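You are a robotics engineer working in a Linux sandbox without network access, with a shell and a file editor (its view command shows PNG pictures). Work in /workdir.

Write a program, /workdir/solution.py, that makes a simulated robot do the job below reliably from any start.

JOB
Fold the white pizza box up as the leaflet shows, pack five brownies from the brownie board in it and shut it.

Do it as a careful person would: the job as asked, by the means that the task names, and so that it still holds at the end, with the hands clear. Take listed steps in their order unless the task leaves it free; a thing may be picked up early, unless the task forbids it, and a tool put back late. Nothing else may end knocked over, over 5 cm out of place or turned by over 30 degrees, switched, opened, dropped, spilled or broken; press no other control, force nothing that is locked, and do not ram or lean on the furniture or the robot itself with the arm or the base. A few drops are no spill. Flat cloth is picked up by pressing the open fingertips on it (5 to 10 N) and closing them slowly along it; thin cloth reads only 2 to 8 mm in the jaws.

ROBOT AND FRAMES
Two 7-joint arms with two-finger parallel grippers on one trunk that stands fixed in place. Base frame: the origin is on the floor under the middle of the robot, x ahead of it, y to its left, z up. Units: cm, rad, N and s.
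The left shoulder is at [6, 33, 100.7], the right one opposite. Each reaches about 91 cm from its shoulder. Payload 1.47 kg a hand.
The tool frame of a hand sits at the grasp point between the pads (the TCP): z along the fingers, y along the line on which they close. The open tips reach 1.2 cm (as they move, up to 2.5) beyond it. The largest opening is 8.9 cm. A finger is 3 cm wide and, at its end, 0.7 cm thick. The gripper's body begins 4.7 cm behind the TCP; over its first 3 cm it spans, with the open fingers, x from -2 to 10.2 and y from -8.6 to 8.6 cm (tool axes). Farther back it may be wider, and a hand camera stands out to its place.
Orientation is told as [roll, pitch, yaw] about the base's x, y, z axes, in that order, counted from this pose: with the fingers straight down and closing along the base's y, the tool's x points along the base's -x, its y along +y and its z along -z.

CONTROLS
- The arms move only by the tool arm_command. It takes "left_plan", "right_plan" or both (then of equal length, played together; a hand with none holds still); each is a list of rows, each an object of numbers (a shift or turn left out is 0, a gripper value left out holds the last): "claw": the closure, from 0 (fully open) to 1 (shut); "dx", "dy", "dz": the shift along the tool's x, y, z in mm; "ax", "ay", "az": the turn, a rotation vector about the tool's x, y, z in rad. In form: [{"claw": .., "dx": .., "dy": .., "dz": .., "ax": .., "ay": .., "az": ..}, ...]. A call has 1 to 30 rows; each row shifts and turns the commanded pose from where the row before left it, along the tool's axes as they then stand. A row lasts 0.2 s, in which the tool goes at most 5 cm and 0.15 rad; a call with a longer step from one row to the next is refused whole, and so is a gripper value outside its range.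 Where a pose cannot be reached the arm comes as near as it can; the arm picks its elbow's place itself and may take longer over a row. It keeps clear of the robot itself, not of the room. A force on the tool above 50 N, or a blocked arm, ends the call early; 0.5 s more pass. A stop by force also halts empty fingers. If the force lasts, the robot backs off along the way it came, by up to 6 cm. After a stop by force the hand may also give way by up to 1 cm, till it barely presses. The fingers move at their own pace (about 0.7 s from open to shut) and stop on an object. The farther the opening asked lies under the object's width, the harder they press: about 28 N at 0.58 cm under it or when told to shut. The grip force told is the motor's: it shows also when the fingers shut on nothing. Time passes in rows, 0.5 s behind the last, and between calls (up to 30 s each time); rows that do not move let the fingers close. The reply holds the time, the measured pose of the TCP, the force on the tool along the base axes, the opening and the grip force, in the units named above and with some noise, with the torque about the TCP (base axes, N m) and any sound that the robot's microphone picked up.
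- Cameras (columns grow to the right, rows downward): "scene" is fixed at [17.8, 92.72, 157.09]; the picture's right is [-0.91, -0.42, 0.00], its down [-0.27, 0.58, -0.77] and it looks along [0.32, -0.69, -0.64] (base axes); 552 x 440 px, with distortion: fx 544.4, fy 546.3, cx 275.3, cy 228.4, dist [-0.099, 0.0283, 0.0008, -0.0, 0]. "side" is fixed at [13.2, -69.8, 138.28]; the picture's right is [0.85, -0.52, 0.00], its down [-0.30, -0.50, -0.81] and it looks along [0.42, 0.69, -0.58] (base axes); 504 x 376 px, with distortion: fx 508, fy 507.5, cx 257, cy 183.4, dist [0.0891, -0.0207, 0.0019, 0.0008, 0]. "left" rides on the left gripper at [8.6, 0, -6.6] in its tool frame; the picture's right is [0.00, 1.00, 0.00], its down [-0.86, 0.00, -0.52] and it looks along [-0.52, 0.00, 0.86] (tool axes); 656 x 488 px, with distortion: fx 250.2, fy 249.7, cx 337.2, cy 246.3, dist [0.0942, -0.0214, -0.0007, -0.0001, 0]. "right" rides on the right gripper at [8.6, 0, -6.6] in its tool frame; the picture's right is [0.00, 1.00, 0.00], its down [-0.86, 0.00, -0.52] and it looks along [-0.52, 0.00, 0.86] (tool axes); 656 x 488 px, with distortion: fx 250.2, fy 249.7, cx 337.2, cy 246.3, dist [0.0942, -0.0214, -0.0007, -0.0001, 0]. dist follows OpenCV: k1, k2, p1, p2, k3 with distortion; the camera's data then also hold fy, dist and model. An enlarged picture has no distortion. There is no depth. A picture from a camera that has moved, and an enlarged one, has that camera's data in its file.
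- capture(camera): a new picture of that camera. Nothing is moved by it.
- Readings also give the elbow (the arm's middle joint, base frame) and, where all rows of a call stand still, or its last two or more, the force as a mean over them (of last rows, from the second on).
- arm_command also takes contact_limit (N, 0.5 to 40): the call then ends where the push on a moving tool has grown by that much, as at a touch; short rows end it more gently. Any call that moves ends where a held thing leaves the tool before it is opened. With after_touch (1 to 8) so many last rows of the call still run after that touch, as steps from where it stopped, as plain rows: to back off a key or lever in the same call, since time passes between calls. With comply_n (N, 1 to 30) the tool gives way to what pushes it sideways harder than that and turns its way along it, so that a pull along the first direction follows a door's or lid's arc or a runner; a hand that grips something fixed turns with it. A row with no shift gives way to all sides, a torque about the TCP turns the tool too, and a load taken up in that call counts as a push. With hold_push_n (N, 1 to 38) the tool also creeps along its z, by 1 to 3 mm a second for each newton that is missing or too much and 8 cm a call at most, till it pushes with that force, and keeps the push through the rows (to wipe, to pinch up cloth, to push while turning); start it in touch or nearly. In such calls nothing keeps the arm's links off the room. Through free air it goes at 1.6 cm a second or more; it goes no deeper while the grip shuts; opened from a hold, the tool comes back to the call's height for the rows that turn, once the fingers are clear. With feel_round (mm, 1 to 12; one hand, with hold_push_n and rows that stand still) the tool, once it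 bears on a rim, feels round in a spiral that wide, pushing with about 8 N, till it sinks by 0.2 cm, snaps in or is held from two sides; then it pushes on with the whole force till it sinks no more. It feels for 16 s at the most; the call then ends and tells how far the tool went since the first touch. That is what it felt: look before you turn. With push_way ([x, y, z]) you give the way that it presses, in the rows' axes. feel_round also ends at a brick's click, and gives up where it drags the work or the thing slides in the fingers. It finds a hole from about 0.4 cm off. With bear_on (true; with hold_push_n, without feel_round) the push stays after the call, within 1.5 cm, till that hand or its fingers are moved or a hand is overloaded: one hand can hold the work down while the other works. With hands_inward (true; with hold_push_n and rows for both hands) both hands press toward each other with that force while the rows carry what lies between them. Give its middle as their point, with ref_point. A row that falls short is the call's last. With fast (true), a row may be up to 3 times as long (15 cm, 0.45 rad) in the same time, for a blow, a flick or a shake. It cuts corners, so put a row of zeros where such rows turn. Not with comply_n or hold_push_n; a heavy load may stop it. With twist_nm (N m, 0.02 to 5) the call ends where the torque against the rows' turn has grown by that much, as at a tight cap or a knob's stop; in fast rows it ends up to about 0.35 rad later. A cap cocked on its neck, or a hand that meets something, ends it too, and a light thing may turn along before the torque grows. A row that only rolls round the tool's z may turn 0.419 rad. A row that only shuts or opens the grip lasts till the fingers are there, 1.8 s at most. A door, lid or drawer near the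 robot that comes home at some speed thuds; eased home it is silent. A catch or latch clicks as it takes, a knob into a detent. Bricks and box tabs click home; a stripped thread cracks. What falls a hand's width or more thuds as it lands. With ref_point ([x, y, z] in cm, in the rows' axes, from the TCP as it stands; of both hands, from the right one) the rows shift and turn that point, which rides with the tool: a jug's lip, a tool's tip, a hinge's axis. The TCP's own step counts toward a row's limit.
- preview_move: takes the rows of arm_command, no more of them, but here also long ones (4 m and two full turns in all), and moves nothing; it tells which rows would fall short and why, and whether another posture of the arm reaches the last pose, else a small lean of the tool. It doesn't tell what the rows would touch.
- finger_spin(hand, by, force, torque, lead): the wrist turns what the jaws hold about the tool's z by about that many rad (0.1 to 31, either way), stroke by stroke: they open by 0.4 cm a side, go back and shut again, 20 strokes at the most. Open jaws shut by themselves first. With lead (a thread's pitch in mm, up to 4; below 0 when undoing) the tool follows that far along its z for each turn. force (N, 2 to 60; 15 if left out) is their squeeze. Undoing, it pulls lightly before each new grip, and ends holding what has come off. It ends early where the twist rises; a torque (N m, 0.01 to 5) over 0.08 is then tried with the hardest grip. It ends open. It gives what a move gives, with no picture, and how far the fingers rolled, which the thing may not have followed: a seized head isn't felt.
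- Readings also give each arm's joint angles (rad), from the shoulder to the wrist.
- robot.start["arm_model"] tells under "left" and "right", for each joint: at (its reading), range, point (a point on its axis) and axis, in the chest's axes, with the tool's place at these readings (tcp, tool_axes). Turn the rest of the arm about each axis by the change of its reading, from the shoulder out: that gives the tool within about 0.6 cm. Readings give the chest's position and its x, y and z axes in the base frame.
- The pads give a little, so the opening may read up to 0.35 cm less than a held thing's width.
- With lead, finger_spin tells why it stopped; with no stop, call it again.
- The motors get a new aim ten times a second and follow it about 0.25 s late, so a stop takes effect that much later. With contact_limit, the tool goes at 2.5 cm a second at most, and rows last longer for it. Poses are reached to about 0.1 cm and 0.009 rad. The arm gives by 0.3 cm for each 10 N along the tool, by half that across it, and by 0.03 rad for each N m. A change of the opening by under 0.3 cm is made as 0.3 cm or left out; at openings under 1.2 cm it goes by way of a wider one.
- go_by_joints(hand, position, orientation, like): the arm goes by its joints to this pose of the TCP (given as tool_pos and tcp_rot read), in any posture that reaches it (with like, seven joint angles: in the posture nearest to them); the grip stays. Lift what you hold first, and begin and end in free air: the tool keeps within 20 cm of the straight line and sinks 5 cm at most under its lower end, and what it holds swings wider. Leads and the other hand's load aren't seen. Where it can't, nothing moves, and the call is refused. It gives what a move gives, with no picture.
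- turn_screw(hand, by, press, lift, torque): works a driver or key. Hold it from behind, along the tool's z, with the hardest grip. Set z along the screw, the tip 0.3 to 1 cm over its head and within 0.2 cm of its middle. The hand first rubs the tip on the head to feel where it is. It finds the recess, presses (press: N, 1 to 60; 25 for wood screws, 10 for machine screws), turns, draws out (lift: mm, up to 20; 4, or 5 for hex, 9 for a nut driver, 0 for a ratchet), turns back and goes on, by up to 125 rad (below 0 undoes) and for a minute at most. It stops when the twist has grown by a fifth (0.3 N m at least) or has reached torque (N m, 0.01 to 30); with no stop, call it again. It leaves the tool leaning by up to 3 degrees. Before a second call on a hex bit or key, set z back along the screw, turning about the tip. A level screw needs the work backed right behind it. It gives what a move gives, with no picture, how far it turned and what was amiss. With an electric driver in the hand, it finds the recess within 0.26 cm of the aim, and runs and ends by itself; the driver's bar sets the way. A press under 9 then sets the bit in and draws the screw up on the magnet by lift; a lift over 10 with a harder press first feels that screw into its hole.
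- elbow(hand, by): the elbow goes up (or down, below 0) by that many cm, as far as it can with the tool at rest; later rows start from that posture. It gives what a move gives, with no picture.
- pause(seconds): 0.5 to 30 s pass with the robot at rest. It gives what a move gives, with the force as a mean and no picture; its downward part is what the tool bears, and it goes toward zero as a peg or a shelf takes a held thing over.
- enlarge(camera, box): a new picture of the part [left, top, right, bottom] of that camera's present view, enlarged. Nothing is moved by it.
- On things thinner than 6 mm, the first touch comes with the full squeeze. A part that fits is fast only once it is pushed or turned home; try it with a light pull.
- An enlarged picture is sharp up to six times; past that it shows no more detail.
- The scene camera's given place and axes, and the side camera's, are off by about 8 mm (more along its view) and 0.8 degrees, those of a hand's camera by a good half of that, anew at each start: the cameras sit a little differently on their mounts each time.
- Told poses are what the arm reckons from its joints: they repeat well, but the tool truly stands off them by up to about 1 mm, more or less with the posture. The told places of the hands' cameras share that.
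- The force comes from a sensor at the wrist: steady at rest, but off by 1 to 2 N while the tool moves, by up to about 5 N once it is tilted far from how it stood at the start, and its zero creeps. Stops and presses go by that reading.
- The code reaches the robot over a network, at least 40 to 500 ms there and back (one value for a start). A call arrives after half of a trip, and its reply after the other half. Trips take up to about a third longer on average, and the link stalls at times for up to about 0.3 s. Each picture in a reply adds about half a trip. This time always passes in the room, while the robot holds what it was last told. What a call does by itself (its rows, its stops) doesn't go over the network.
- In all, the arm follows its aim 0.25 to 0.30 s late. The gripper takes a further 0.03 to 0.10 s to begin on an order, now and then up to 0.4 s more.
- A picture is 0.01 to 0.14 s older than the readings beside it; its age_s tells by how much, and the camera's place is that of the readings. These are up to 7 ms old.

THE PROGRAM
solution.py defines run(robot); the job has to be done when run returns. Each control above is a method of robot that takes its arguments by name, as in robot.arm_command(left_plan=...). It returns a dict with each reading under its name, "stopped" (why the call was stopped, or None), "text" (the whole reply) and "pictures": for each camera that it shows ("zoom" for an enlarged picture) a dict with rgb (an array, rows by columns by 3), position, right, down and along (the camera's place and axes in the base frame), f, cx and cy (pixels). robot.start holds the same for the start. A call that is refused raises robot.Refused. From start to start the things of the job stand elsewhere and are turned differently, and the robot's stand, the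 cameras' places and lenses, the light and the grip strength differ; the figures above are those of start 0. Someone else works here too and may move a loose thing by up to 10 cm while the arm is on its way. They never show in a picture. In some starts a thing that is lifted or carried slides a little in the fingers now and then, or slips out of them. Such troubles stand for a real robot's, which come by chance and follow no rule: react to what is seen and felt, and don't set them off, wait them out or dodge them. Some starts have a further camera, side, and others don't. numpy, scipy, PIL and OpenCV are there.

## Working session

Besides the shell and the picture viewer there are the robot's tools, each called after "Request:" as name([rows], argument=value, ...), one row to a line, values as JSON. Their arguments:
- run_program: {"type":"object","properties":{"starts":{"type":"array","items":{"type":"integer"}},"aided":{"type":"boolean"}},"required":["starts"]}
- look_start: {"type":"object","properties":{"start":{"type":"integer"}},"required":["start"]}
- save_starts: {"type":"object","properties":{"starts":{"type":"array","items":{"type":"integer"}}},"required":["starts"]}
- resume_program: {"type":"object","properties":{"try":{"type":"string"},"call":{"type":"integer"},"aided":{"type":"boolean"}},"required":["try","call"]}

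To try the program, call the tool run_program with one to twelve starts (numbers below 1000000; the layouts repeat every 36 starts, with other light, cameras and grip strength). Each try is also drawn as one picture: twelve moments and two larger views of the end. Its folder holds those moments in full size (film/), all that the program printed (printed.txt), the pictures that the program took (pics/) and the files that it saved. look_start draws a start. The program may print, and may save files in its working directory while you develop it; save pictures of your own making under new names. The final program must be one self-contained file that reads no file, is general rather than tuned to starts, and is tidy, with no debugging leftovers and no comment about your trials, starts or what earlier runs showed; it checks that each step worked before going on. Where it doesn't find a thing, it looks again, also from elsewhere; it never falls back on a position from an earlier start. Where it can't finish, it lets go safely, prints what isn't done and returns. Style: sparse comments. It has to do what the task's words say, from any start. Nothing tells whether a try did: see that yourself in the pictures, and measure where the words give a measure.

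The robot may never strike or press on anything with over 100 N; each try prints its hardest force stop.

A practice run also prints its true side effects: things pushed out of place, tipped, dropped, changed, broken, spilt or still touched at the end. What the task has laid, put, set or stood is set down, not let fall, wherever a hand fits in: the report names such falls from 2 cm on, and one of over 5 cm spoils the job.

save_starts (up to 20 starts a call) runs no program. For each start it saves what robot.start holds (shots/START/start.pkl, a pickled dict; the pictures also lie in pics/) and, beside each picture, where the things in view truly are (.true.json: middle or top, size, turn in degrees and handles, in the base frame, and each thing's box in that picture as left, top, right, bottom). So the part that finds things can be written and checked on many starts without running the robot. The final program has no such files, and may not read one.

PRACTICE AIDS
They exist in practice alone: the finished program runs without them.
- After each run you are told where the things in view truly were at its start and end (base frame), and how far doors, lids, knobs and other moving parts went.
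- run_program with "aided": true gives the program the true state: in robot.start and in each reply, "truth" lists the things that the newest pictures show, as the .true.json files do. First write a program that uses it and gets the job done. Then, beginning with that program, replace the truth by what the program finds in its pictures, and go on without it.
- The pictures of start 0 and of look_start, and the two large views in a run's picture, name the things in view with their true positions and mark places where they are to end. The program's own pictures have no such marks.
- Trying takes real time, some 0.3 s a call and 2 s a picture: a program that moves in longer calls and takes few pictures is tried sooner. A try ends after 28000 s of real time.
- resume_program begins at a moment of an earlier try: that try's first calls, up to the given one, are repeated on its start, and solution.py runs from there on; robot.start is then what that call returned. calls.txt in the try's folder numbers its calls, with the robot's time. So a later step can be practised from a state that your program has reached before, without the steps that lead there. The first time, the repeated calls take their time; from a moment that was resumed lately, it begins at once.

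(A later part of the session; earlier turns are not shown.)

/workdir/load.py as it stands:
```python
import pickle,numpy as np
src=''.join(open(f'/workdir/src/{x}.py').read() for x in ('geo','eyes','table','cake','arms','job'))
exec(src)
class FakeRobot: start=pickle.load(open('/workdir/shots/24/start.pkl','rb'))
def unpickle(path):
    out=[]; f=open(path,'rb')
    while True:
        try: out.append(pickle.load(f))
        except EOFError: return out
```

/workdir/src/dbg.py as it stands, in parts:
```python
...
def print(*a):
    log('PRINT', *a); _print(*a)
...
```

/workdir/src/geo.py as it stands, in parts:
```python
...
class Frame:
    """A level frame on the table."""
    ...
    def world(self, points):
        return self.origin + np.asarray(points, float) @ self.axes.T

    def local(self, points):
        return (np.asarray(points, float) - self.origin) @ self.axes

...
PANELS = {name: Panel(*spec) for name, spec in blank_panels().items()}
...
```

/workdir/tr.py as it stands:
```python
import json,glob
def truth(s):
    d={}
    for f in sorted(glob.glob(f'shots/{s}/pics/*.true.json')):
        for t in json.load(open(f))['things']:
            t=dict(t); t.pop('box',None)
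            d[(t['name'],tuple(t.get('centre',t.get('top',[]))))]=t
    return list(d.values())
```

Request:
run_program(starts=[0,4,26,27], aided=true)

```text
start 0: the program ran to its end; ended at 111 s after 64 calls; force stops 0; side effects: sale board was pushed out of place; picture: runs/066_start0/film.png
truly, at the start (base frame, cm): white pizza box middle [52.9, -4.7, 74.2], turned -4.0 degrees; brownie middle [63.2, -29.9, 76.1], turned 69.0 degrees; white pizza box inside top [53.0, -4.6, 74.3], turned -4.0 degrees; brownie middle [52.3, -32.7, 76.1], turned 60.0 degrees; brownie middle [46.3, -25.8, 76.2], turned 64.0 degrees; brownie middle [59.9, -36.5, 76.0], turned 62.0 degrees; brownie middle [55.5, -26.2, 76.2], turned 67.0 degrees; white pizza box back wall middle [53.8, 7.4, 74.1], turned to 0.0 degrees (shut 90.0, open 0.0); white pizza box left side middle [41.3, -3.9, 74.2], turned to -0.0 degrees (shut 90.0, open 0.0); white pizza box left back ear middle [42.2, 8.2, 74.1], turned to 0.0 degrees (shut 90.0, open 0.0); white pizza box right side middle [64.6, -5.6, 74.2], turned to 0.0 degrees (shut 90.0, open 0.0); white pizza box right back ear middle [65.5, 6.5, 74.1], turned to 0.0 degrees (shut 90.0, open 0.0); brownie board middle [53.9, -29.4, 74.7], turned 64.0 degrees; white pizza box front wall middle [52.0, -16.9, 74.2], turned to 0.0 degrees (shut 90.0, open 0.0); white pizza box lid middle [54.7, 19.1, 74.1], turned to 0.0 degrees (shut 90.0, open 0.0); white pizza box wall top middle [51.8, -19.8, 74.2], turned to -0.0 degrees (shut 90.0, open 0.0)
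truly, at the end (base frame, cm): white pizza box middle [44.8, 10.2, 74.2], turned 1.0 degrees; brownie middle [57.6, -25.2, 75.9], turned 68.0 degrees; white pizza box inside top [44.8, 10.3, 74.3], turned 1.0 degrees; brownie middle [46.8, -27.7, 75.9], turned 58.0 degrees; brownie middle [41.2, -20.4, 75.9], turned 62.0 degrees; brownie middle [54.3, -31.7, 75.9], turned 60.0 degrees; brownie middle [50.2, -21.3, 75.9], turned 65.0 degrees; white pizza box wall top middle [45.0, -4.9, 74.2], turned to -0.0 degrees (shut 90.0, open 0.0); white pizza box front wall middle [45.0, -2.1, 74.2], turned to 0.1 degrees (shut 90.0, open 0.0); white pizza box inner wall middle [45.0, -7.8, 74.2], turned to -0.1 degrees (shut 90.0, open 0.0); white pizza box back wall middle [44.6, 22.4, 74.1], turned to -0.0 degrees (shut 90.0, open 0.0); white pizza box lid middle [44.5, 34.1, 74.1], turned to 0.0 degrees (shut 90.0, open 0.0); white pizza box right front ear middle [56.7, -1.9, 74.2], turned to 0.0 degrees (shut 90.0, open 0.0); white pizza box right back ear middle [56.3, 22.5, 74.2], turned to 0.0 degrees (shut 90.0, open 0.0); white pizza box right lid wing middle [55.2, 34.6, 74.2], turned to 0.0 degrees (shut 90.0, open 0.0); white pizza box left lid wing middle [33.8, 34.3, 74.2], turned to 0.1 degrees (shut 90.0, open 0.0)
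truly, parts that move: white pizza box back wall turns from 90 (shut) to 0 (open) degrees: 0 at the start, 0 to 0 on the way, -0 at the end; white pizza box left side turns from 90 (shut) to 0 (open) degrees: -0 at the start, -0 to -0 on the way, 0 at the end; white pizza box left back ear turns from 90 (shut) to 0 (open) degrees: 0 at the start, 0 to 0.1 on the way, 0.1 at the end; white pizza box right side turns from 90 (shut) to 0 (open) degrees: 0 at the start, 0 to 0 on the way, 0 at the end; white pizza box right back ear turns from 90 (shut) to 0 (open) degrees: 0 at the start, 0 to 0 on the way, 0 at the end; white pizza box front wall turns from 90 (shut) to 0 (open) degrees: 0 at the start, 0 to 0.1 on the way, 0.1 at the end; white pizza box lid turns from 90 (shut) to 0 (open) degrees: 0 at the start, 0 to 0 on the way, 0 at the end; white pizza box wall top turns from 90 (shut) to 0 (open) degrees: -0 at the start, -0 to -0 on the way, -0 at the end
Stopped: could not clear the front of the blank. Not done: lay it out, near side up, far side up, near front ear in, far front ear in, edge of the front up, front wall up and locked, make room for the lid, back ears in, flap up, near wing up, far wing up, back wall up, pack five brownies, shut the lid

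start 4: the program ran to its end; ended at 726 s after 360 calls; force stops 0; side effects: none; picture: runs/066_start4/film.png
truly, at the start (base frame, cm): white pizza box middle [49.7, 8.9, 74.2], turned -5.0 degrees; brownie middle [58.6, -36.3, 75.9], turned 85.0 degrees; white pizza box inside top [49.7, 9.0, 74.3], turned -5.0 degrees; brownie middle [50.1, -35.8, 75.9], turned 83.0 degrees; brownie middle [59.0, -28.9, 75.9], turned 92.0 degrees; brownie middle [41.8, -31.6, 75.9], turned 87.0 degrees; brownie middle [50.5, -28.4, 75.9], turned 89.0 degrees; white pizza box front wall middle [48.5, -3.3, 74.2], turned to 0.0 degrees (shut 90.0, open 0.0); white pizza box wall top middle [48.3, -6.2, 74.2], turned to 0.0 degrees (shut 90.0, open 0.0); white pizza box left side middle [38.0, 9.9, 74.2], turned to -0.0 degrees (shut 90.0, open 0.0); white pizza box left front ear middle [36.9, -2.3, 74.2], turned to 0.0 degrees (shut 90.0, open 0.0); white pizza box inner wall middle [48.0, -9.0, 74.1], turned to 0.0 degrees (shut 90.0, open 0.0); white pizza box right side middle [61.3, 7.8, 74.2], turned to -0.0 degrees (shut 90.0, open 0.0); white pizza box right front ear middle [60.2, -4.4, 74.2], turned to 0.0 degrees (shut 90.0, open 0.0); white pizza box back wall middle [50.8, 21.0, 74.2], turned to -0.1 degrees (shut 90.0, open 0.0); white pizza box left back ear middle [39.1, 22.1, 74.2], turned to -0.0 degrees (shut 90.0, open 0.0)
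truly, at the end (base frame, cm): white pizza box middle [50.9, 1.0, 74.1], turned 0.0 degrees; brownie middle [55.9, 4.7, 75.2], turned 90.0 degrees; white pizza box inside top [50.9, 1.2, 74.3], turned 0.0 degrees; brownie middle [54.0, -2.2, 75.2], turned 90.0 degrees; brownie middle [50.9, 4.8, 75.2], turned 90.0 degrees; brownie middle [48.1, -2.1, 75.2], turned 90.0 degrees; brownie middle [41.8, -31.6, 75.9], turned 87.0 degrees; white pizza box right lid wing middle [59.6, 23.9, 80.6], turned to 92.4 degrees (shut 90.0, open 0.0); white pizza box lid middle [51.0, 24.2, 78.6], turned to -1.1 degrees (shut 90.0, open 0.0); white pizza box left lid wing middle [42.4, 23.9, 80.6], turned to 94.0 degrees (shut 90.0, open 0.0); white pizza box lid flap middle [51.0, 33.7, 83.4], turned to 50.0 degrees (shut 90.0, open 0.0); white pizza box right back ear middle [57.3, 10.3, 76.7], turned to 89.7 degrees (shut 90.0, open 0.0); white pizza box back wall middle [51.0, 13.1, 75.0], turned to 18.9 degrees (shut 90.0, open 0.0); white pizza box left back ear middle [44.6, 10.3, 76.7], turned to 90.5 degrees (shut 90.0, open 0.0); brownie board middle [50.3, -32.1, 74.5], turned 87.0 degrees; white pizza box right side middle [60.1, 1.0, 76.7], turned to 89.2 degrees (shut 90.0, open 0.0)
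truly, parts that move: white pizza box front wall turns from 90 (shut) to 0 (open) degrees: 0 at the start, -0.1 to 90.6 on the way, 89.5 at the end; white pizza box wall top turns from 90 (shut) to 0 (open) degrees: 0 at the start, 0 to 96.9 on the way, 84.1 at the end; white pizza box left side turns from 90 (shut) to 0 (open) degrees: -0 at the start, -0 to 141.5 on the way, 89 at the end; white pizza box left front ear turns from 90 (shut) to 0 (open) degrees: 0 at the start, -14.4 to 146.5 on the way, 89.6 at the end; white pizza box inner wall turns from 90 (shut) to 0 (open) degrees: 0 at the start, -0.2 to 108.8 on the way, 95 at the end; white pizza box right side turns from 90 (shut) to 0 (open) degrees: -0 at the start, -0 to 137.2 on the way, 89.2 at the end; white pizza box right front ear turns from 90 (shut) to 0 (open) degrees: 0 at the start, -5.4 to 148 on the way, 89.6 at the end; white pizza box back wall turns from 90 (shut) to 0 (open) degrees: -0.1 at the start, -0.8 to 18.9 on the way, 18.9 at the end
fold the near side up: the near side slipped off the finger
fold the near side up: the near side slipped off the finger
fold the near wing up: the near wing slipped off the finger
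fold the near wing up: the near wing slipped off the finger
Stopped: stopped in row 4 (right hand): the arm was blocked. Not done: pack five brownies, shut the lid

start 26: the program ran to its end; ended at 728 s after 372 calls; force stops 0; side effects: none; picture: runs/066_start26/film.png
truly, at the start (base frame, cm): white pizza box middle [54.6, -9.8, 74.2], turned -13.0 degrees; brownie middle [62.7, -38.3, 75.9], turned -81.0 degrees; white pizza box inside top [54.7, -9.6, 74.3], turned -13.0 degrees; brownie middle [80.1, -38.7, 75.9], turned -79.0 degrees; brownie middle [64.1, -45.5, 75.9], turned -74.0 degrees; brownie middle [72.5, -43.9, 75.9], turned -76.0 degrees; brownie middle [71.1, -36.7, 75.9], turned -83.0 degrees; white pizza box left side middle [43.2, -7.1, 74.2], turned to -0.0 degrees (shut 90.0, open 0.0); white pizza box left back ear middle [46.0, 4.8, 74.2], turned to -0.0 degrees (shut 90.0, open 0.0); white pizza box left front ear middle [40.5, -19.0, 74.2], turned to 0.0 degrees (shut 90.0, open 0.0); white pizza box back wall middle [57.4, 2.1, 74.2], turned to -0.1 degrees (shut 90.0, open 0.0); white pizza box inner wall middle [50.5, -27.3, 74.1], turned to 0.0 degrees (shut 90.0, open 0.0); white pizza box front wall middle [51.9, -21.7, 74.2], turned to 0.0 degrees (shut 90.0, open 0.0); white pizza box wall top middle [51.2, -24.5, 74.2], turned to 0.0 degrees (shut 90.0, open 0.0); white pizza box left lid wing middle [49.8, 16.3, 74.1], turned to 0.0 degrees (shut 90.0, open 0.0); white pizza box lid middle [60.1, 13.5, 74.1], turned to 0.1 degrees (shut 90.0, open 0.0)
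truly, at the end (base frame, cm): white pizza box middle [49.9, 1.2, 74.1], turned -1.0 degrees; brownie middle [54.8, 4.9, 75.2], turned -91.0 degrees; white pizza box inside top [49.9, 1.4, 74.3], turned -1.0 degrees; brownie middle [52.7, -1.9, 75.2], turned -91.0 degrees; brownie middle [49.7, 5.0, 75.2], turned -90.0 degrees; brownie middle [46.6, -1.9, 75.2], turned -90.0 degrees; brownie middle [44.9, 5.1, 75.2], turned -90.0 degrees; white pizza box wall top middle [49.8, -8.2, 79.3], turned to 82.4 degrees (shut 90.0, open 0.0); white pizza box front wall middle [49.8, -8.5, 76.7], turned to 89.5 degrees (shut 90.0, open 0.0); white pizza box right front ear middle [56.0, -8.2, 76.7], turned to 89.6 degrees (shut 90.0, open 0.0); white pizza box inner wall middle [49.8, -7.8, 76.8], turned to 96.8 degrees (shut 90.0, open 0.0); white pizza box back wall middle [50.0, 11.0, 76.7], turned to 87.7 degrees (shut 90.0, open 0.0); white pizza box lid flap middle [49.8, -7.3, 76.5], turned to 85.4 degrees (shut 90.0, open 0.0); white pizza box right back ear middle [56.3, 10.5, 76.7], turned to 89.4 degrees (shut 90.0, open 0.0); white pizza box left front ear middle [43.6, -8.1, 76.7], turned to 89.6 degrees (shut 90.0, open 0.0); white pizza box left back ear middle [43.7, 10.6, 76.7], turned to 89.9 degrees (shut 90.0, open 0.0)
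truly, parts that move: white pizza box left side turns from 90 (shut) to 0 (open) degrees: -0 at the start, -0 to 141 on the way, 89.6 at the end; white pizza box left back ear turns from 90 (shut) to 0 (open) degrees: -0 at the start, -13.3 to 165.2 on the way, 89.9 at the end; white pizza box left front ear turns from 90 (shut) to 0 (open) degrees: 0 at the start, -13.3 to 149.3 on the way, 89.6 at the end; white pizza box back wall turns from 90 (shut) to 0 (open) degrees: -0.1 at the start, -0.4 to 87.7 on the way, 87.7 at the end; white pizza box inner wall turns from 90 (shut) to 0 (open) degrees: 0 at the start, -0.2 to 108.4 on the way, 96.8 at the end; white pizza box front wall turns from 90 (shut) to 0 (open) degrees: 0 at the start, 0 to 90.6 on the way, 89.5 at the end; white pizza box wall top turns from 90 (shut) to 0 (open) degrees: 0 at the start, 0 to 97.2 on the way, 82.4 at the end; white pizza box left lid wing turns from 90 (shut) to 0 (open) degrees: 0 at the start, 0 to 159.2 on the way, 92.6 at the end
pack a brownie: stopped in row 5 (right hand): the arm was blocked (forearm on something outside)
pack a brownie: stopped in row 5 (right hand): the arm was blocked (forearm on something outside)
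pack a brownie: something is in the way of the brownie
The box is folded, holds five brownies and is shut.

start 27: the program ran to its end; ended at 555 s after 312 calls; force stops 0; side effects: none; picture: runs/066_start27/film.png
truly, at the start (base frame, cm): white pizza box middle [63.2, -5.2, 74.1], turned 15.0 degrees; brownie middle [80.4, -33.4, 75.9], turned -109.0 degrees; white pizza box inside top [63.1, -5.0, 74.3], turned 15.0 degrees; brownie middle [70.3, -38.3, 75.9], turned -100.0 degrees; brownie middle [72.2, -31.1, 75.9], turned -108.0 degrees; brownie middle [87.6, -39.2, 75.9], turned -105.0 degrees; brownie middle [78.5, -40.5, 75.9], turned -103.0 degrees; white pizza box left back ear middle [48.7, 3.4, 74.1], turned to 0.0 degrees (shut 90.0, open 0.0); white pizza box left side middle [51.9, -8.3, 74.1], turned to 0.0 degrees (shut 90.0, open 0.0); white pizza box back wall middle [59.9, 6.6, 74.1], turned to -0.0 degrees (shut 90.0, open 0.0); white pizza box left lid wing middle [46.4, 15.3, 74.1], turned to 0.0 degrees (shut 90.0, open 0.0); white pizza box left front ear middle [55.2, -20.1, 74.1], turned to -0.0 degrees (shut 90.0, open 0.0); white pizza box lid middle [56.8, 17.9, 74.1], turned to 0.0 degrees (shut 90.0, open 0.0); white pizza box front wall middle [66.4, -17.0, 74.1], turned to -0.0 degrees (shut 90.0, open 0.0); white pizza box right back ear middle [71.2, 9.6, 74.1], turned to 0.0 degrees (shut 90.0, open 0.0); white pizza box wall top middle [67.2, -19.8, 74.1], turned to -0.0 degrees (shut 90.0, open 0.0)
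truly, at the end (base frame, cm): white pizza box middle [56.4, 0.7, 74.1], turned 1.0 degrees; brownie middle [61.3, 4.6, 75.2], turned -89.0 degrees; white pizza box inside top [56.4, 0.9, 74.3], turned 1.0 degrees; brownie middle [59.3, -2.3, 75.2], turned -89.0 degrees; brownie middle [56.4, 4.4, 75.2], turned -89.0 degrees; brownie middle [53.3, -2.4, 75.2], turned -89.0 degrees; brownie middle [51.1, 4.2, 75.2], turned -89.0 degrees; white pizza box wall top middle [56.5, -8.6, 79.3], turned to 81.7 degrees (shut 90.0, open 0.0); white pizza box front wall middle [56.5, -8.9, 76.7], turned to 89.5 degrees (shut 90.0, open 0.0); white pizza box inner wall middle [56.5, -8.2, 76.8], turned to 97.4 degrees (shut 90.0, open 0.0); white pizza box right front ear middle [62.7, -8.5, 76.7], turned to 89.6 degrees (shut 90.0, open 0.0); white pizza box lid flap middle [56.5, -7.9, 76.5], turned to 87.8 degrees (shut 90.0, open 0.0); white pizza box back wall middle [56.3, 10.4, 76.7], turned to 89.7 degrees (shut 90.0, open 0.0); white pizza box right back ear middle [62.6, 10.1, 76.7], turned to 90.1 degrees (shut 90.0, open 0.0); white pizza box left front ear middle [50.3, -8.7, 76.7], turned to 89.6 degrees (shut 90.0, open 0.0); white pizza box left back ear middle [50.0, 10.0, 76.7], turned to 89.6 degrees (shut 90.0, open 0.0)
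truly, parts that move: white pizza box left back ear turns from 90 (shut) to 0 (open) degrees: 0 at the start, -15.8 to 156.1 on the way, 89.6 at the end; white pizza box left side turns from 90 (shut) to 0 (open) degrees: 0 at the start, -0.2 to 141.9 on the way, 89.4 at the end; white pizza box back wall turns from 90 (shut) to 0 (open) degrees: -0 at the start, -0.6 to 89.7 on the way, 89.7 at the end; white pizza box left lid wing turns from 90 (shut) to 0 (open) degrees: 0 at the start, 0 to 159.4 on the way, 92.6 at the end; white pizza box left front ear turns from 90 (shut) to 0 (open) degrees: -0 at the start, -15.8 to 150.8 on the way, 89.6 at the end; white pizza box lid turns from 90 (shut) to 0 (open) degrees: 0 at the start, -1.2 to 92.4 on the way, 92.4 at the end; white pizza box front wall turns from 90 (shut) to 0 (open) degrees: -0 at the start, -0.1 to 90.7 on the way, 89.5 at the end; white pizza box right back ear turns from 90 (shut) to 0 (open) degrees: 0 at the start, -5.2 to 155.7 on the way, 90.1 at the end
The box is folded, holds five brownies and is shut.
```

```bash
cd /workdir && ./S 066 "^== end|PRINT|MOVED|False|Error" 200
```

```text
#### runs/066_start0
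   BOX MOVED [52.9, -4.7, 74.2] -4.0 -> [45.7, 10.2, 74.2] -1.0
PRINT Stopped: could not clear the front of the blank. Not done: lay it out, near side up, far side up, near front ear in, far front ear in, edge of the front up, front wall up and locked, make room f
== end call 64 robot 111s real 144s
#### runs/066_start26
   BOX MOVED [54.7, -9.8, 74.2] -13.0 -> [49.8, 9.8, 74.2] -2.0
   BOX MOVED [49.6, 9.4, 74.2] -1.0 -> [49.8, 1.0, 74.2] 0.0
PRINT pack a brownie: stopped in row 5 (right hand): the arm was blocked (forearm on something outside)
PRINT pack a brownie: stopped in row 5 (right hand): the arm was blocked (forearm on something outside)
PRINT pack a brownie: something is in the way of the brownie
PRINT The box is folded, holds five brownies and is shut.
== end call 372 robot 727s real 1004s
#### runs/066_start27
   BOX MOVED [63.2, -5.2, 74.2] 15.0 -> [56.7, 9.6, 74.1] 0.0
   BOX MOVED [57.0, 10.1, 74.3] 1.0 -> [56.0, 1.1, 74.3] 0.0
PRINT The box is folded, holds five brownies and is shut.
== end call 312 robot 554s real 789s
#### runs/066_start4
PRINT fold the near side up: the near side slipped off the finger
PRINT fold the near side up: the near side slipped off the finger
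   BOX MOVED [53.0, 9.8, 74.1] -2.0 -> [51.1, 1.0, 74.2] 0.0
PRINT fold the near wing up: the near wing slipped off the finger
PRINT fold the near wing up: the near wing slipped off the finger
PRINT Stopped: stopped in row 4 (right hand): the arm was blocked. Not done: pack five brownies, shut the lid
== end call 360 robot 726s real 1000s
```

```bash
cd /workdir && ./T 066 0 1 150 | head -42; echo; ./T 066 4 14 200 | tail -9; echo; ./T 066 26 14 200 | grep -B3 -A1 PRINT
```

```text
== 1 lay it out call 14 robot 22s real 35s
[15] 27 l(-1.90 30.97 1.22) F(-0 -1 -0) w0.00 r(-1.91 -8.99 1.06) F(-1 -0 0) w0.00  
   BOX MOVED [52.9, -4.7, 74.2] -4.0 -> [45.7, 10.2, 74.2] -1.0
[16] 30 l(-15.63 47.22 0.21) F(4 -8 17) w0.00 r(-12.09 7.10 0.23) F(4 -6 15) w0.00  
[17] 32 l(-3.71 33.33 9.92) F(0 1 1) w0.00 r(-3.22 -6.94 10.07) F(0 0 0) w0.00  
[18] 34 l(2.95 17.19 16.90) F(0 0 0) w0.00 r(2.95 -15.00 17.02) F(-0 0 0) w0.00  
  LOOK True 221/263 0.3s at [45.63 10.17 73.98] -0.6 true ([45.7, 10.3, 74.2], 0.0) 
[21] 38 l(-2.02 31.03 1.03) F(0 1 0) w0.00 r(-2.09 -8.99 1.09) F(0 0 0) w0.00  
[22] 40 l(-3.46 30.80 0.24) F(5 -0 13) w0.00 r(-2.64 -9.32 0.23) F(7 1 13) w0.00  
[23] 41 l(-1.97 30.96 10.03) F(0 -0 -0) w0.00 r(-1.55 -9.10 10.03) F(-0 0 0) w0.00  
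[24] 44 l(3.00 17.11 16.94) F(0 -0 -1) w0.00 r(2.98 -14.93 17.04) F(-0 -0 0) w0.00  
  LOOK True 217/256 0.3s at [44.8  10.05 73.98] 0.5 true ([44.9, 10.1, 74.2], 1.0) 
  COVERED 0.677
[27] 48 l(-0.02 13.99 12.02) F(0 -0 -0) w0.00 r(2.01 -6.96 10.03) F(-1 -0 -0) w7.01  
[28] 50 l(-0.04 11.95 1.34) F(0 -0 0) w0.00  
[29] 51 l(0.02 12.06 0.21) F(0 1 11) w0.00  
[30] 53 bear_on give 1.27 l(0.02 12.06 0.19) F(1 0 19) w0.00 r(2.01 -7.03 10.05) F(-1 -0 -0) w7.01
[31] 55 r(1.93 -7.04 -0.00) F(0 0 0) w7.01 |l F(1 0 19)  
[32] 58 r(9.27 -25.52 0.10) F(-0 0 0) w7.01 |l F(1 1 19)  
[33] 59 r(9.34 -24.54 0.21) F(-1 0 -0) w7.01 |l F(1 0 19)  
[34] 61 ease_off l(1.83 11.54 3.93) F(-0 -0 -0) w0.00 r(9.34 -24.51 0.19) F(-0 -0 -0) w7.01
[35] 62 l(1.90 11.49 10.00) F(0 0 -0) w0.00 r(9.43 -24.50 10.05) F(-1 -0 -1) w7.01  
[36] 65 l(3.08 16.94 17.01) F(0 0 -0) w0.00 r(3.09 -15.00 17.01) F(-1 0 -1) w0.00  
  LOOK True 232/259 0.3s at [44.79 10.07 73.98] 0.5 true ([44.9, 10.1, 74.2], 1.0) 
  COVERED 0.211
[39] 69 l(0.06 13.87 11.90) F(-0 0 0) w0.00 r(2.07 -6.93 10.02) F(-0 0 -0) w7.01  
[40] 71 l(0.01 11.92 1.26) F(-0 0 0) w0.00  
[41] 72 l(0.00 11.96 0.23) F(1 -1 10) w0.00  
[42] 74 bear_on give 1.27 l(-0.00 11.96 0.21) F(-0 -1 20) w0.00 r(2.03 -6.96 10.03) F(-0 -0 -0) w7.01
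[43] 76 r(2.01 -7.05 -0.01) F(-1 -0 -0) w7.01 |l F(-1 -1 20)  
[44] 79 r(9.22 -25.45 0.02) F(0 0 0) w7.01 |l F(-0 -0 20)  
[45] 80 r(9.23 -24.42 0.06) F(0 -0 0) w7.01 |l F(-1 -1 20)  
[46] 82 ease_off l(1.89 11.50 3.91) F(-0 -1 -0) w0.00 r(9.24 -24.43 0.07) F(-0 -0 0) w7.01
[47] 83 l(1.90 11.50 10.02) F(0 -0 -1) w0.00 r(9.24 -24.38 10.13) F(-0 -0 -0) w7.01  
[48] 86 l(3.03 17.00 17.00) F(0 -0 -0) w0.00 r(3.03 -15.02 17.06) F(-0 -0 0) w0.00  
  LOOK True 232/257 0.3s at [44.78 10.08 73.98] 0.5 true ([44.8, 10.2, 74.2], 1.0) 
  COVERED 0.207
[51] 90 l(0.04 13.99 11.90) F(-0 -0 -0) w0.00 r(2.09 -7.03 10.00) F(-0 -0 0) w7.01  
[52] 92 l(-0.02 11.94 1.18) F(0 0 -0) w0.00  
[53] 93 l(0.00 11.98 0.25) F(-2 -0 13) w0.00  
[54] 96 bear_on give 1.27 l(-0.00 11.98 0.23) F(1 -0 19) w0.00 r(2.04 -7.01 10.04) F(-0 0 0) w7.01
[55] 97 r(1.95 -6.98 -0.02) F(0 0 -0) w7.01 |l F(1 -0 19)  

[354] 716 r(-5.88 -2.03 19.95) F(0 -0 -1) w0.00  
  LOOK True 101/117 0.2s at [50.96  0.96 74.01] 0.1 true ([50.9, 1.0, 74.1], 0.0) bw=17 fbe=90 ffe=90 fs=89 fW=92 flap=49 fw=88 iw=89 lid=2!-1 nbe=91 nfe=90 ns=89 nW=94 wt=100!84
  BROWNIES 4 of 5 0.2s 0.0 -0.2 0.0 -0.8 | 0.1 -0.1 0.0 0.8 | -0.2 -0.1 0.0 -7.3 | 1.7 0.4 0.0 2.1
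[356] 720 r(0.81 -29.06 20.07) F(0 -0 -0) w0.00  
  BROWNIES 4 of 5 0.3s 0.3 -1.2 0.7 1.2 | 0.3 -1.0 0.7 -3.4 | 0.1 -0.8 0.7 10.0 | 0.1 -1.2 0.7 -1.3
[358] 722 r(-8.16 -28.94 20.04) F(1 0 -0) w0.00  stopped in row 4 (right hand): the arm was blocked; the commanded pose is now the measured the right upper arm leant on something, up to 28 N
PRINT Stopped: stopped in row 4 (right hand): the arm was blocked. Not done: pack five brownies, shut the lid
[359] 725 l(3.04 17.21 16.95) F(-0 -0 0) w0.00 r(-8.15 -28.94 20.04) F(0 -0 0) w0.00   the right upper arm leant on something, up to 5 N
[360] 726 l(3.04 17.10 17.47) F(-0 0 0) w0.00 r(-8.16 -29.04 20.55) F(-0 -0 0) w0.00   the right upper arm leant on something, up to 5 N

  BROWNIES 1 of 5 0.1s 0.2 -0.1 0.0 -1.2
[294] 577 r(13.37 -39.29 3.65) F(0 -0 0) w6.02  
[295] 579 r(13.67 -39.61 2.52) F(0 -0 0) w6.02  stopped in row 5 (right hand): the arm was blocked (forearm on something outside); the com the right forearm leant on something, up to 68 N hardest pres
PRINT pack a brownie: stopped in row 5 (right hand): the arm was blocked (forearm on something outside)
[296] 580 l(2.87 17.00 16.96) F(0 0 0) w0.00 r(13.35 -39.62 2.60) F(0 -0 0) w7.52   the right forearm leant on something, up to 6 N hardest press of base, trunk or arm so far: 67 N
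--
  BROWNIES 1 of 5 0.1s 0.2 -0.0 0.0 -1.0
[304] 594 r(13.42 -39.33 3.66) F(-0 0 0) w6.02   hardest press of base, trunk or arm so far: 67 N
[305] 596 r(13.81 -39.43 2.95) F(-1 1 0) w6.02  stopped in row 5 (right hand): the arm was blocked (forearm on something outside); the com the right forearm leant on something, up to 57 N hardest pres
PRINT pack a brownie: stopped in row 5 (right hand): the arm was blocked (forearm on something outside)
[306] 597 l(2.62 17.15 17.40) F(0 -0 0) w0.00 r(13.77 -39.42 2.92) F(-0 0 -0) w7.52   the right forearm leant on something, up to 13 N hardest press of base, trunk or arm so far: 67 N
--
[330] 648 r(-3.02 -3.05 3.06) F(-0 -0 -0) w3.68 g1.2   hardest press of base, trunk or arm so far: 67 N
[331] 650 r(-2.98 -2.97 2.32) F(-0 0 -0) w3.68 g2.0  stopped in row 4 (right hand): the force on the tool changed by as much as was asked; the  hardest press of base, trunk or arm so far: 67 N
[332] 654 r(13.43 -39.38 1.20) F(-0 -0 -0) w3.68 g1.2   hardest press of base, trunk or arm so far: 67 N
PRINT pack a brownie: something is in the way of the brownie
[333] 656 l(2.36 17.33 17.88) F(0 0 0) w0.00 r(13.40 -39.37 1.03) F(-0 -0 -0) w5.15   hardest press of base, trunk or arm so far: 67 N
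```

```bash
cd /workdir && ./T 066 4 2 150 | cut -c1-130| grep -v "r(.*r(" | head -44;  ./T 066 4 11 130 | head -14
```

```text
== 2 near side up call 20 robot 37s real 54s
[21] 44 l(-12.92 8.05 12.87) F(-0 0 0) w0.00 r(5.17 -6.95 10.94) F(0 -0 -0) w0.00  
[22] 46 r(5.20 -0.97 1.50) F(0 0 -0) w0.00  
[23] 48 r(4.96 -1.01 0.37) F(3 -0 21) w0.00  
[24] 51 bear_on give 3.20 l(-12.96 8.05 12.92) F(-0 -0 -0) w0.00 r(4.95 -1.00 0.37) F(4 -1 30) w0.00
[25] 53 l(-16.70 0.00 0.66) F(-0 -0 0) w0.00 |r F(4 -1 30)  
[26] 55 l(-16.60 0.03 -0.11) F(-2 2 6) w0.00 |r F(4 -1 30)  
[27] 56 l(-15.46 -0.01 -0.05) F(-15 1 2) w0.00 |r F(7 -0 29)  
[28] 58 l(-15.19 -0.00 -0.07) F(-19 2 2) w0.00 |r F(8 -1 28)  
[29] 59 l(-13.32 -0.01 2.83) F(0 0 0) w0.00 |r F(9 -1 29)  
PRINT fold the near side up: the near side slipped off the finger
[30] 60 ease_off l(-13.31 -0.01 2.82) F(-0 -0 0) w0.00 r(5.89 -0.61 2.87) F(0 -0 -0) w0.00
[31] 62 l(-13.31 -0.01 2.82) F(0 -0 0) w0.00 r(5.90 -0.63 2.85) F(-0 -0 -0) w0.00  
[32] 64 l(-13.24 0.02 13.95) F(0 -0 0) w0.00 r(5.90 -0.71 13.98) F(0 -0 0) w0.00  
[33] 66 l(-2.67 15.87 17.00) F(-0 0 -0) w0.00 r(2.98 -14.99 16.96) F(0 -0 0) w0.00  
  LOOK True 230/238 0.9s at [51.19  9.8  74.01] -1.4 true ([51.3, 9.8, 74.2], -1.0) 
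[36] 71 l(-12.90 7.95 12.97) F(0 0 0) w0.00 r(5.00 -6.99 11.04) F(0 -0 0) w0.00  
[37] 73 r(5.05 -1.02 1.40) F(-0 -0 0) w0.00  
[38] 75 r(4.92 -1.00 0.33) F(4 -1 19) w0.00  
[39] 77 bear_on give 3.20 l(-12.93 7.96 13.00) F(-0 0 0) w0.00 r(4.91 -1.00 0.35) F(5 -1 31) w0.00
[40] 80 l(-16.55 0.09 0.71) F(-0 -0 -0) w0.00 |r F(5 -1 31)  
[41] 82 l(-16.56 -0.04 -0.10) F(-1 2 6) w0.00 |r F(5 -1 31)  
[42] 83 l(-15.73 -0.14 -0.07) F(-18 1 3) w0.00 |r F(6 -0 30)  
[43] 85 l(-15.43 -0.01 -0.04) F(-16 1 -0) w0.00 |r F(7 -1 30)  
[44] 86 l(-15.10 -0.05 -0.05) F(-18 1 1) w0.00 |r F(8 -2 29)  
[45] 87 l(-13.16 -0.01 2.88) F(0 0 1) w0.00 |r F(9 -1 29)  
PRINT fold the near side up: the near side slipped off the finger
[46] 89 ease_off l(-13.13 -0.02 2.90) F(0 1 0) w0.00 r(5.86 -0.57 2.79) F(-0 -0 -0) w0.00
[47] 90 l(-13.10 -0.04 2.90) F(-0 1 0) w0.00 r(5.85 -0.58 2.77) F(-0 -0 -0) w0.00  
[48] 92 l(-13.04 -0.11 13.99) F(0 0 0) w0.00 r(5.80 -0.68 13.98) F(0 -0 0) w0.00  
[49] 95 l(-2.73 15.76 16.96) F(0 0 0) w0.00 r(3.03 -15.01 17.02) F(0 -0 -0) w0.00  
  LOOK True 225/237 0.9s at [51.6   9.79 74.01] -2.0 true ([51.6, 9.8, 74.2], -2.0) 
[52] 100 l(-12.90 7.97 13.00) F(0 0 1) w0.00 r(4.97 -7.05 11.04) F(-0 -0 0) w0.00  
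[53] 102 r(4.96 -0.99 1.46) F(0 -0 0) w0.00  
[54] 104 r(4.99 -1.10 0.33) F(3 0 19) w0.00  
[55] 106 bear_on give 3.20 l(-12.95 7.96 13.02) F(-0 0 0) w0.00 r(4.98 -1.10 0.34) F(3 -2 32) w0.00
[56] 109 l(-16.69 -0.07 0.75) F(0 0 0) w0.00 |r F(3 -2 32)  
[57] 110 l(-16.63 0.01 -0.10) F(-4 1 8) w0.00 |r F(4 -2 31)  
[58] 112 l(-15.48 0.01 -0.10) F(-16 2 1) w0.00 |r F(5 -2 31)  
[59] 113 l(-15.10 0.03 -0.06) F(-16 1 1) w0.00 |r F(8 -1 30)  
[60] 114 l(-14.73 0.02 -0.08) F(-18 2 1) w0.00 |r F(11 1 27)  
[61] 115 l(-13.86 0.12 2.53) F(-20 2 6) w0.00 |r F(11 -1 28) ns=32 
[62] 117 l(-15.78 -0.03 0.18) F(-1 0 0) w0.00 |r F(10 -1 30) ns=11 
[63] 120 l(-6.48 -0.12 2.75) F(-8 0 8) w0.00 |r F(10 -1 29) nbe=-9 nfe=-9 ns=140 
== 11 near wing up call 199 robot 409s real 593s
[200] 417 l(-12.94 29.97 13.97) F(0 0 0) w0.00 r(3.02 14.01 12.13) F(0 0 0) w0.00  
[201] 419 r(3.04 21.98 1.52) F(0 0 0) w0.00  
[202] 421 r(2.96 21.97 0.33) F(5 -0 16) w0.00  
[203] 423 bear_on give 3.44 l(-12.94 29.96 14.00) F(0 0 0) w0.00 r(2.96 21.98 0.31) F(6 -3 28) w0.00
[204] 425 l(-15.35 25.46 0.78) F(0 -0 -0) w0.00 |r F(6 -3 28)  
[205] 427 l(-15.44 25.54 -0.12) F(-2 1 8) w0.00 |r F(7 -3 28)  
[206] 429 l(-14.41 25.47 -0.08) F(-18 1 3) w0.00 |r F(7 -3 28)  
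[207] 430 l(-14.29 25.52 -0.07) F(-19 2 2) w0.00 |r F(8 -2 27)  
[208] 431 l(-12.56 25.47 2.43) F(0 0 1) w0.00 |r F(9 -1 26)  
PRINT fold the near wing up: the near wing slipped off the finger
[209] 433 ease_off l(-12.53 25.47 2.45) F(-0 -0 -0) w0.00 r(3.77 22.18 2.40) F(-0 -0 -0) w0.00
[210] 435 l(-12.64 25.53 2.48) F(0 0 0) w0.00 r(3.74 22.16 2.39) F(-0 -0 -0) w0.00  
[211] 438 l(-12.68 25.56 13.94) F(0 0 0) w0.00 r(3.74 22.14 13.90) F(0 -0 -0) w0.00  
```

```bash
cd /workdir && ls runs/066_start26/film runs/066_start4/film | tr '\n' ' '; sed -n 295,296p runs/066_start26/calls.txt | cut -c1-200; python3 - <<'EOF'
import cv2,numpy as np,glob
a=sorted(glob.glob('runs/066_start26/film/*'));b=sorted(glob.glob('runs/066_start4/film/*'))
ims=[cv2.resize(cv2.imread(f),(656,488)) for f in (a[9],b[11],'runs/066_start0/snap_038r.png','shots/26/pics/000_scene.png')]
cv2.imwrite('v/a.png',np.vstack([np.hstack(ims[:2]),np.hstack(ims[2:])]))
EOF
```

```text
runs/066_start26/film: 00_0s.png 01_24s.png 02_63s.png 03_89s.png 04_133s.png 05_170s.png 06_241s.png 07_303s.png 08_426s.png 09_528s.png 10_691s.png 11_728s.png  runs/066_start4/film: 00_0s.png 01_25s.png 02_62s.png 03_86s.png 04_127s.png 05_164s.png 06_233s.png 07_292s.png 08_409s.png 09_505s.png 10_665s.png 11_726s.png 295 579.0 s arm_command
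296 580.4 s arm_command
```

View /workdir/v/a.png

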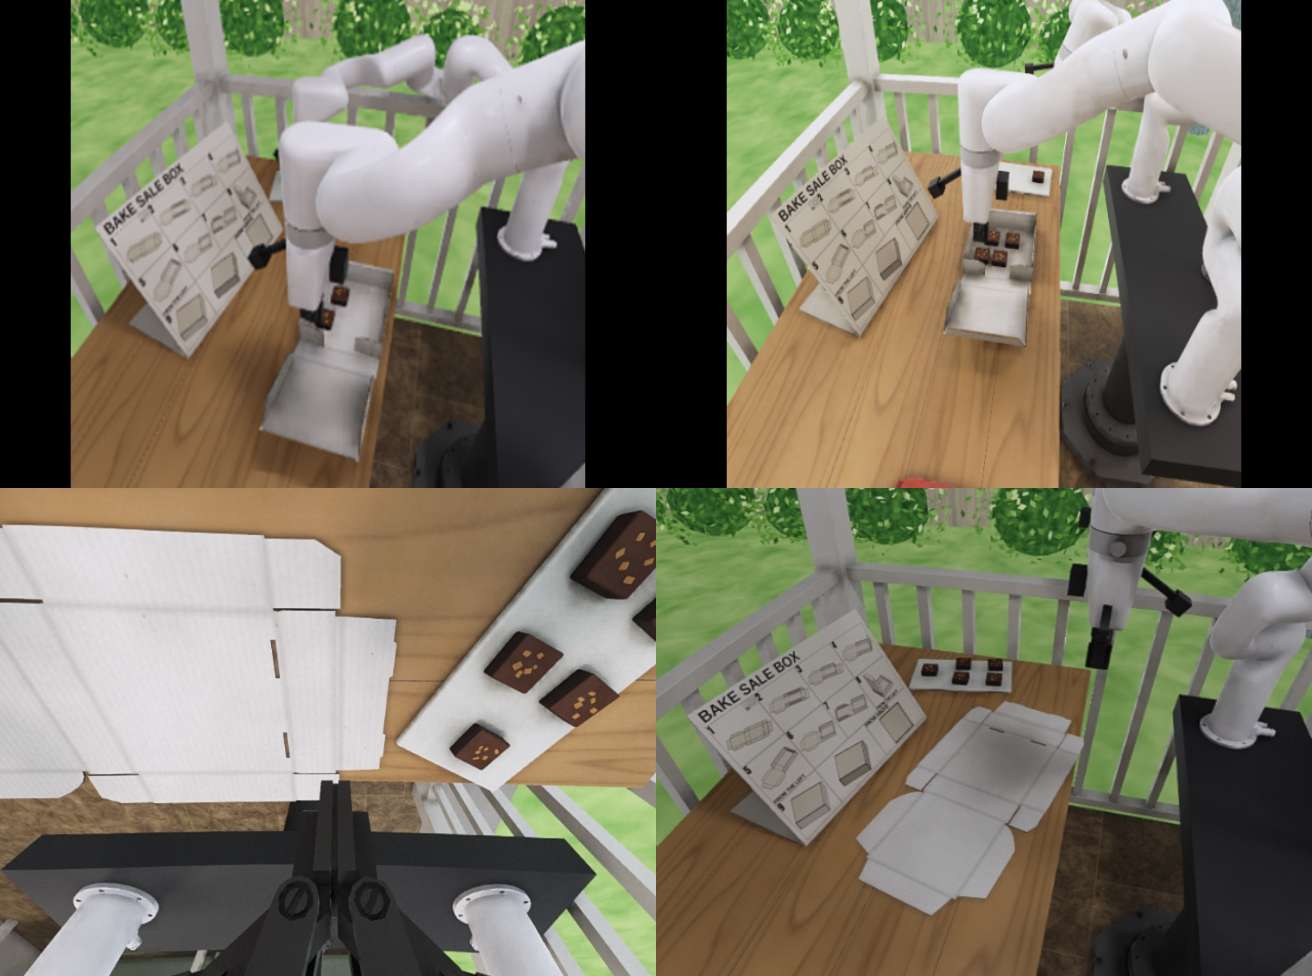

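```bash
cd /workdir && cat > /tmp/p.py <<'EOF'
from load import *
from tr import *
img=np.full((2*330,4*330,3),255,np.uint8)
for k,s in enumerate((0,2,5,12,13,14,20,17)):
    T=truth(s); b=[t for t in T if t['name']=='white pizza box'][0]; bo=[t for t in T if t['name']=='brownie board'][0]
    F=Frame(b['centre'],b['yaw']); B=Frame(bo['centre'],bo['yaw']); o=np.array([k%4*330+165,k//4*330+70])
    P=lambda p:(o+6*np.asarray(p)[...,:2]*(1,-1)).astype(np.int32)
    for n,p in PANELS.items():
        if p.corners[:,1].max()<10: cv2.polylines(img,[P(p.corners)],True,(0,0,0))
    sz=bo['size']; c=F.local(B.world(np.array([(1,1,0),(1,-1,0),(-1,-1,0),(-1,1,0)])*np.array(sz)/2))
    cv2.polylines(img,[P(c)],True,(255,0,0))
    br=[t for t in T if t['name']=='brownie']
    for t in br: cv2.polylines(img,[P(F.local(Frame(t['centre'],t['yaw']).world(np.array([(2,2,0),(2,-2,0),(-2,-2,0),(-2,2,0)]))))],True,(0,0,200))
    cv2.putText(img,f"{s} {b['centre'][:2]} {b['yaw']}",tuple(o+(-150,-40)),0,.5,(0,0,0))
    print(s,sz,sorted(tuple(B.local(t['centre'])[:2].round(1).tolist()) for t in br))
cv2.imwrite('v/a.png',img)
EOF
python3 /tmp/p.py 2>&1 || PYTHONPATH=. python3 /tmp/p.py
```

```text
0 [15.0, 26.0, 1.0] [(-3.8, -8.5), (-3.7, -0.0), (-0.1, 8.4), (3.6, -8.6), (3.6, -0.0)]
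Traceback (most recent call last):
  File "/tmp/p.py", line 5, in <module>
    T=truth(s); b=[t for t in T if t['name']=='white pizza box'][0]; bo=[t for t in T if t['name']=='brownie board'][0]
                                                                        ~~~~~~~~~~~~~~~~~~~~~~~~~~~~~~~~~~~~~~~~~~~~^^^
IndexError: list index out of rangeTraceback (most recent call last):
  File "/tmp/p.py", line 1, in <module>
    from load import *
  File "/workdir/load.py", line 3, in <module>
    exec(src)
    ~~~~^^^^^
  File "<string>", line 5, in <module>
ModuleNotFoundError: No module named 'cv2'
```

View /workdir/v/a.png

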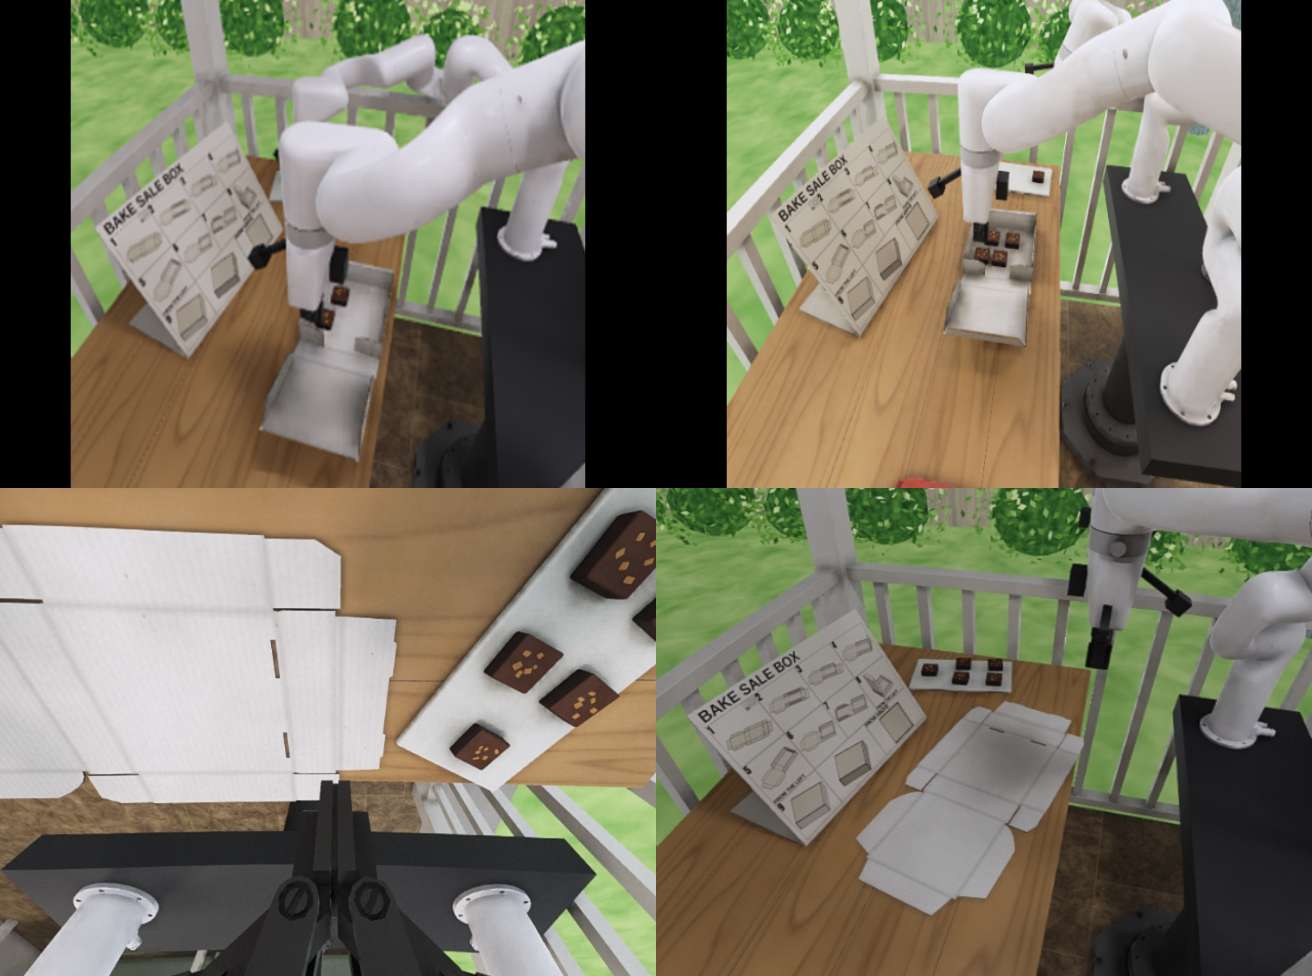

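```bash
cd /workdir && cat > p.py <<'EOF'
from load import *
from tr import *
import itertools
PAT=np.array([(-3.7,-8.5),(-3.7,0),(0,8.4),(3.7,-8.5),(3.7,0)])
img=np.full((2*230,4*250,3),255,np.uint8)
for k,s in enumerate((0,2,5,12,13,14,20,17)):
    T=truth(s); b=[t for t in T if t['name']=='white pizza box'][0]
    br=[t for t in T if t['name']=='brownie']; c=np.array([t['centre'] for t in br])
    def cost(y):
        q=Frame((0,0,0),y).world(np.c_[PAT-PAT.mean(0),np.zeros(5)])+c.mean(0); return np.linalg.norm(q[:,None]-c,axis=2).min(1).sum()
    y=min(range(360),key=cost); B=Frame(c.mean(0)-Frame((0,0,0),y).world((*PAT.mean(0),0)),y)
    F=Frame(b['centre'],b['yaw']); o=np.array([k%4*250+125,k//4*230+30])
    P=lambda p:(o+4.5*np.asarray(p)[...,:2]*(1,-1)).astype(np.int32)
    for n,p in PANELS.items():
        if p.corners[:,1].max()<-9: cv2.polylines(img,[P(p.corners)],True,(0,0,0))
    cv2.polylines(img,[P(F.local(B.world(np.array([(1,1,0),(1,-1,0),(-1,-1,0),(-1,1,0)])*(7.5,13,0))))],True,(255,0,0))
    for t in br: cv2.polylines(img,[P(F.local(Frame(t['centre'],t['yaw']).world(np.array([(2,2,0),(2,-2,0),(-2,-2,0),(-2,2,0)]))))],True,(0,0,200))
    cv2.putText(img,f"{s} {b['centre'][:2]} {b['yaw']} {cost(y):.1f}",tuple(o+(-120,10)),0,.5,(0,0,0))
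cv2.imwrite('v/a.png',img)
EOF
python3 p.py
```

```text
(no output)
```

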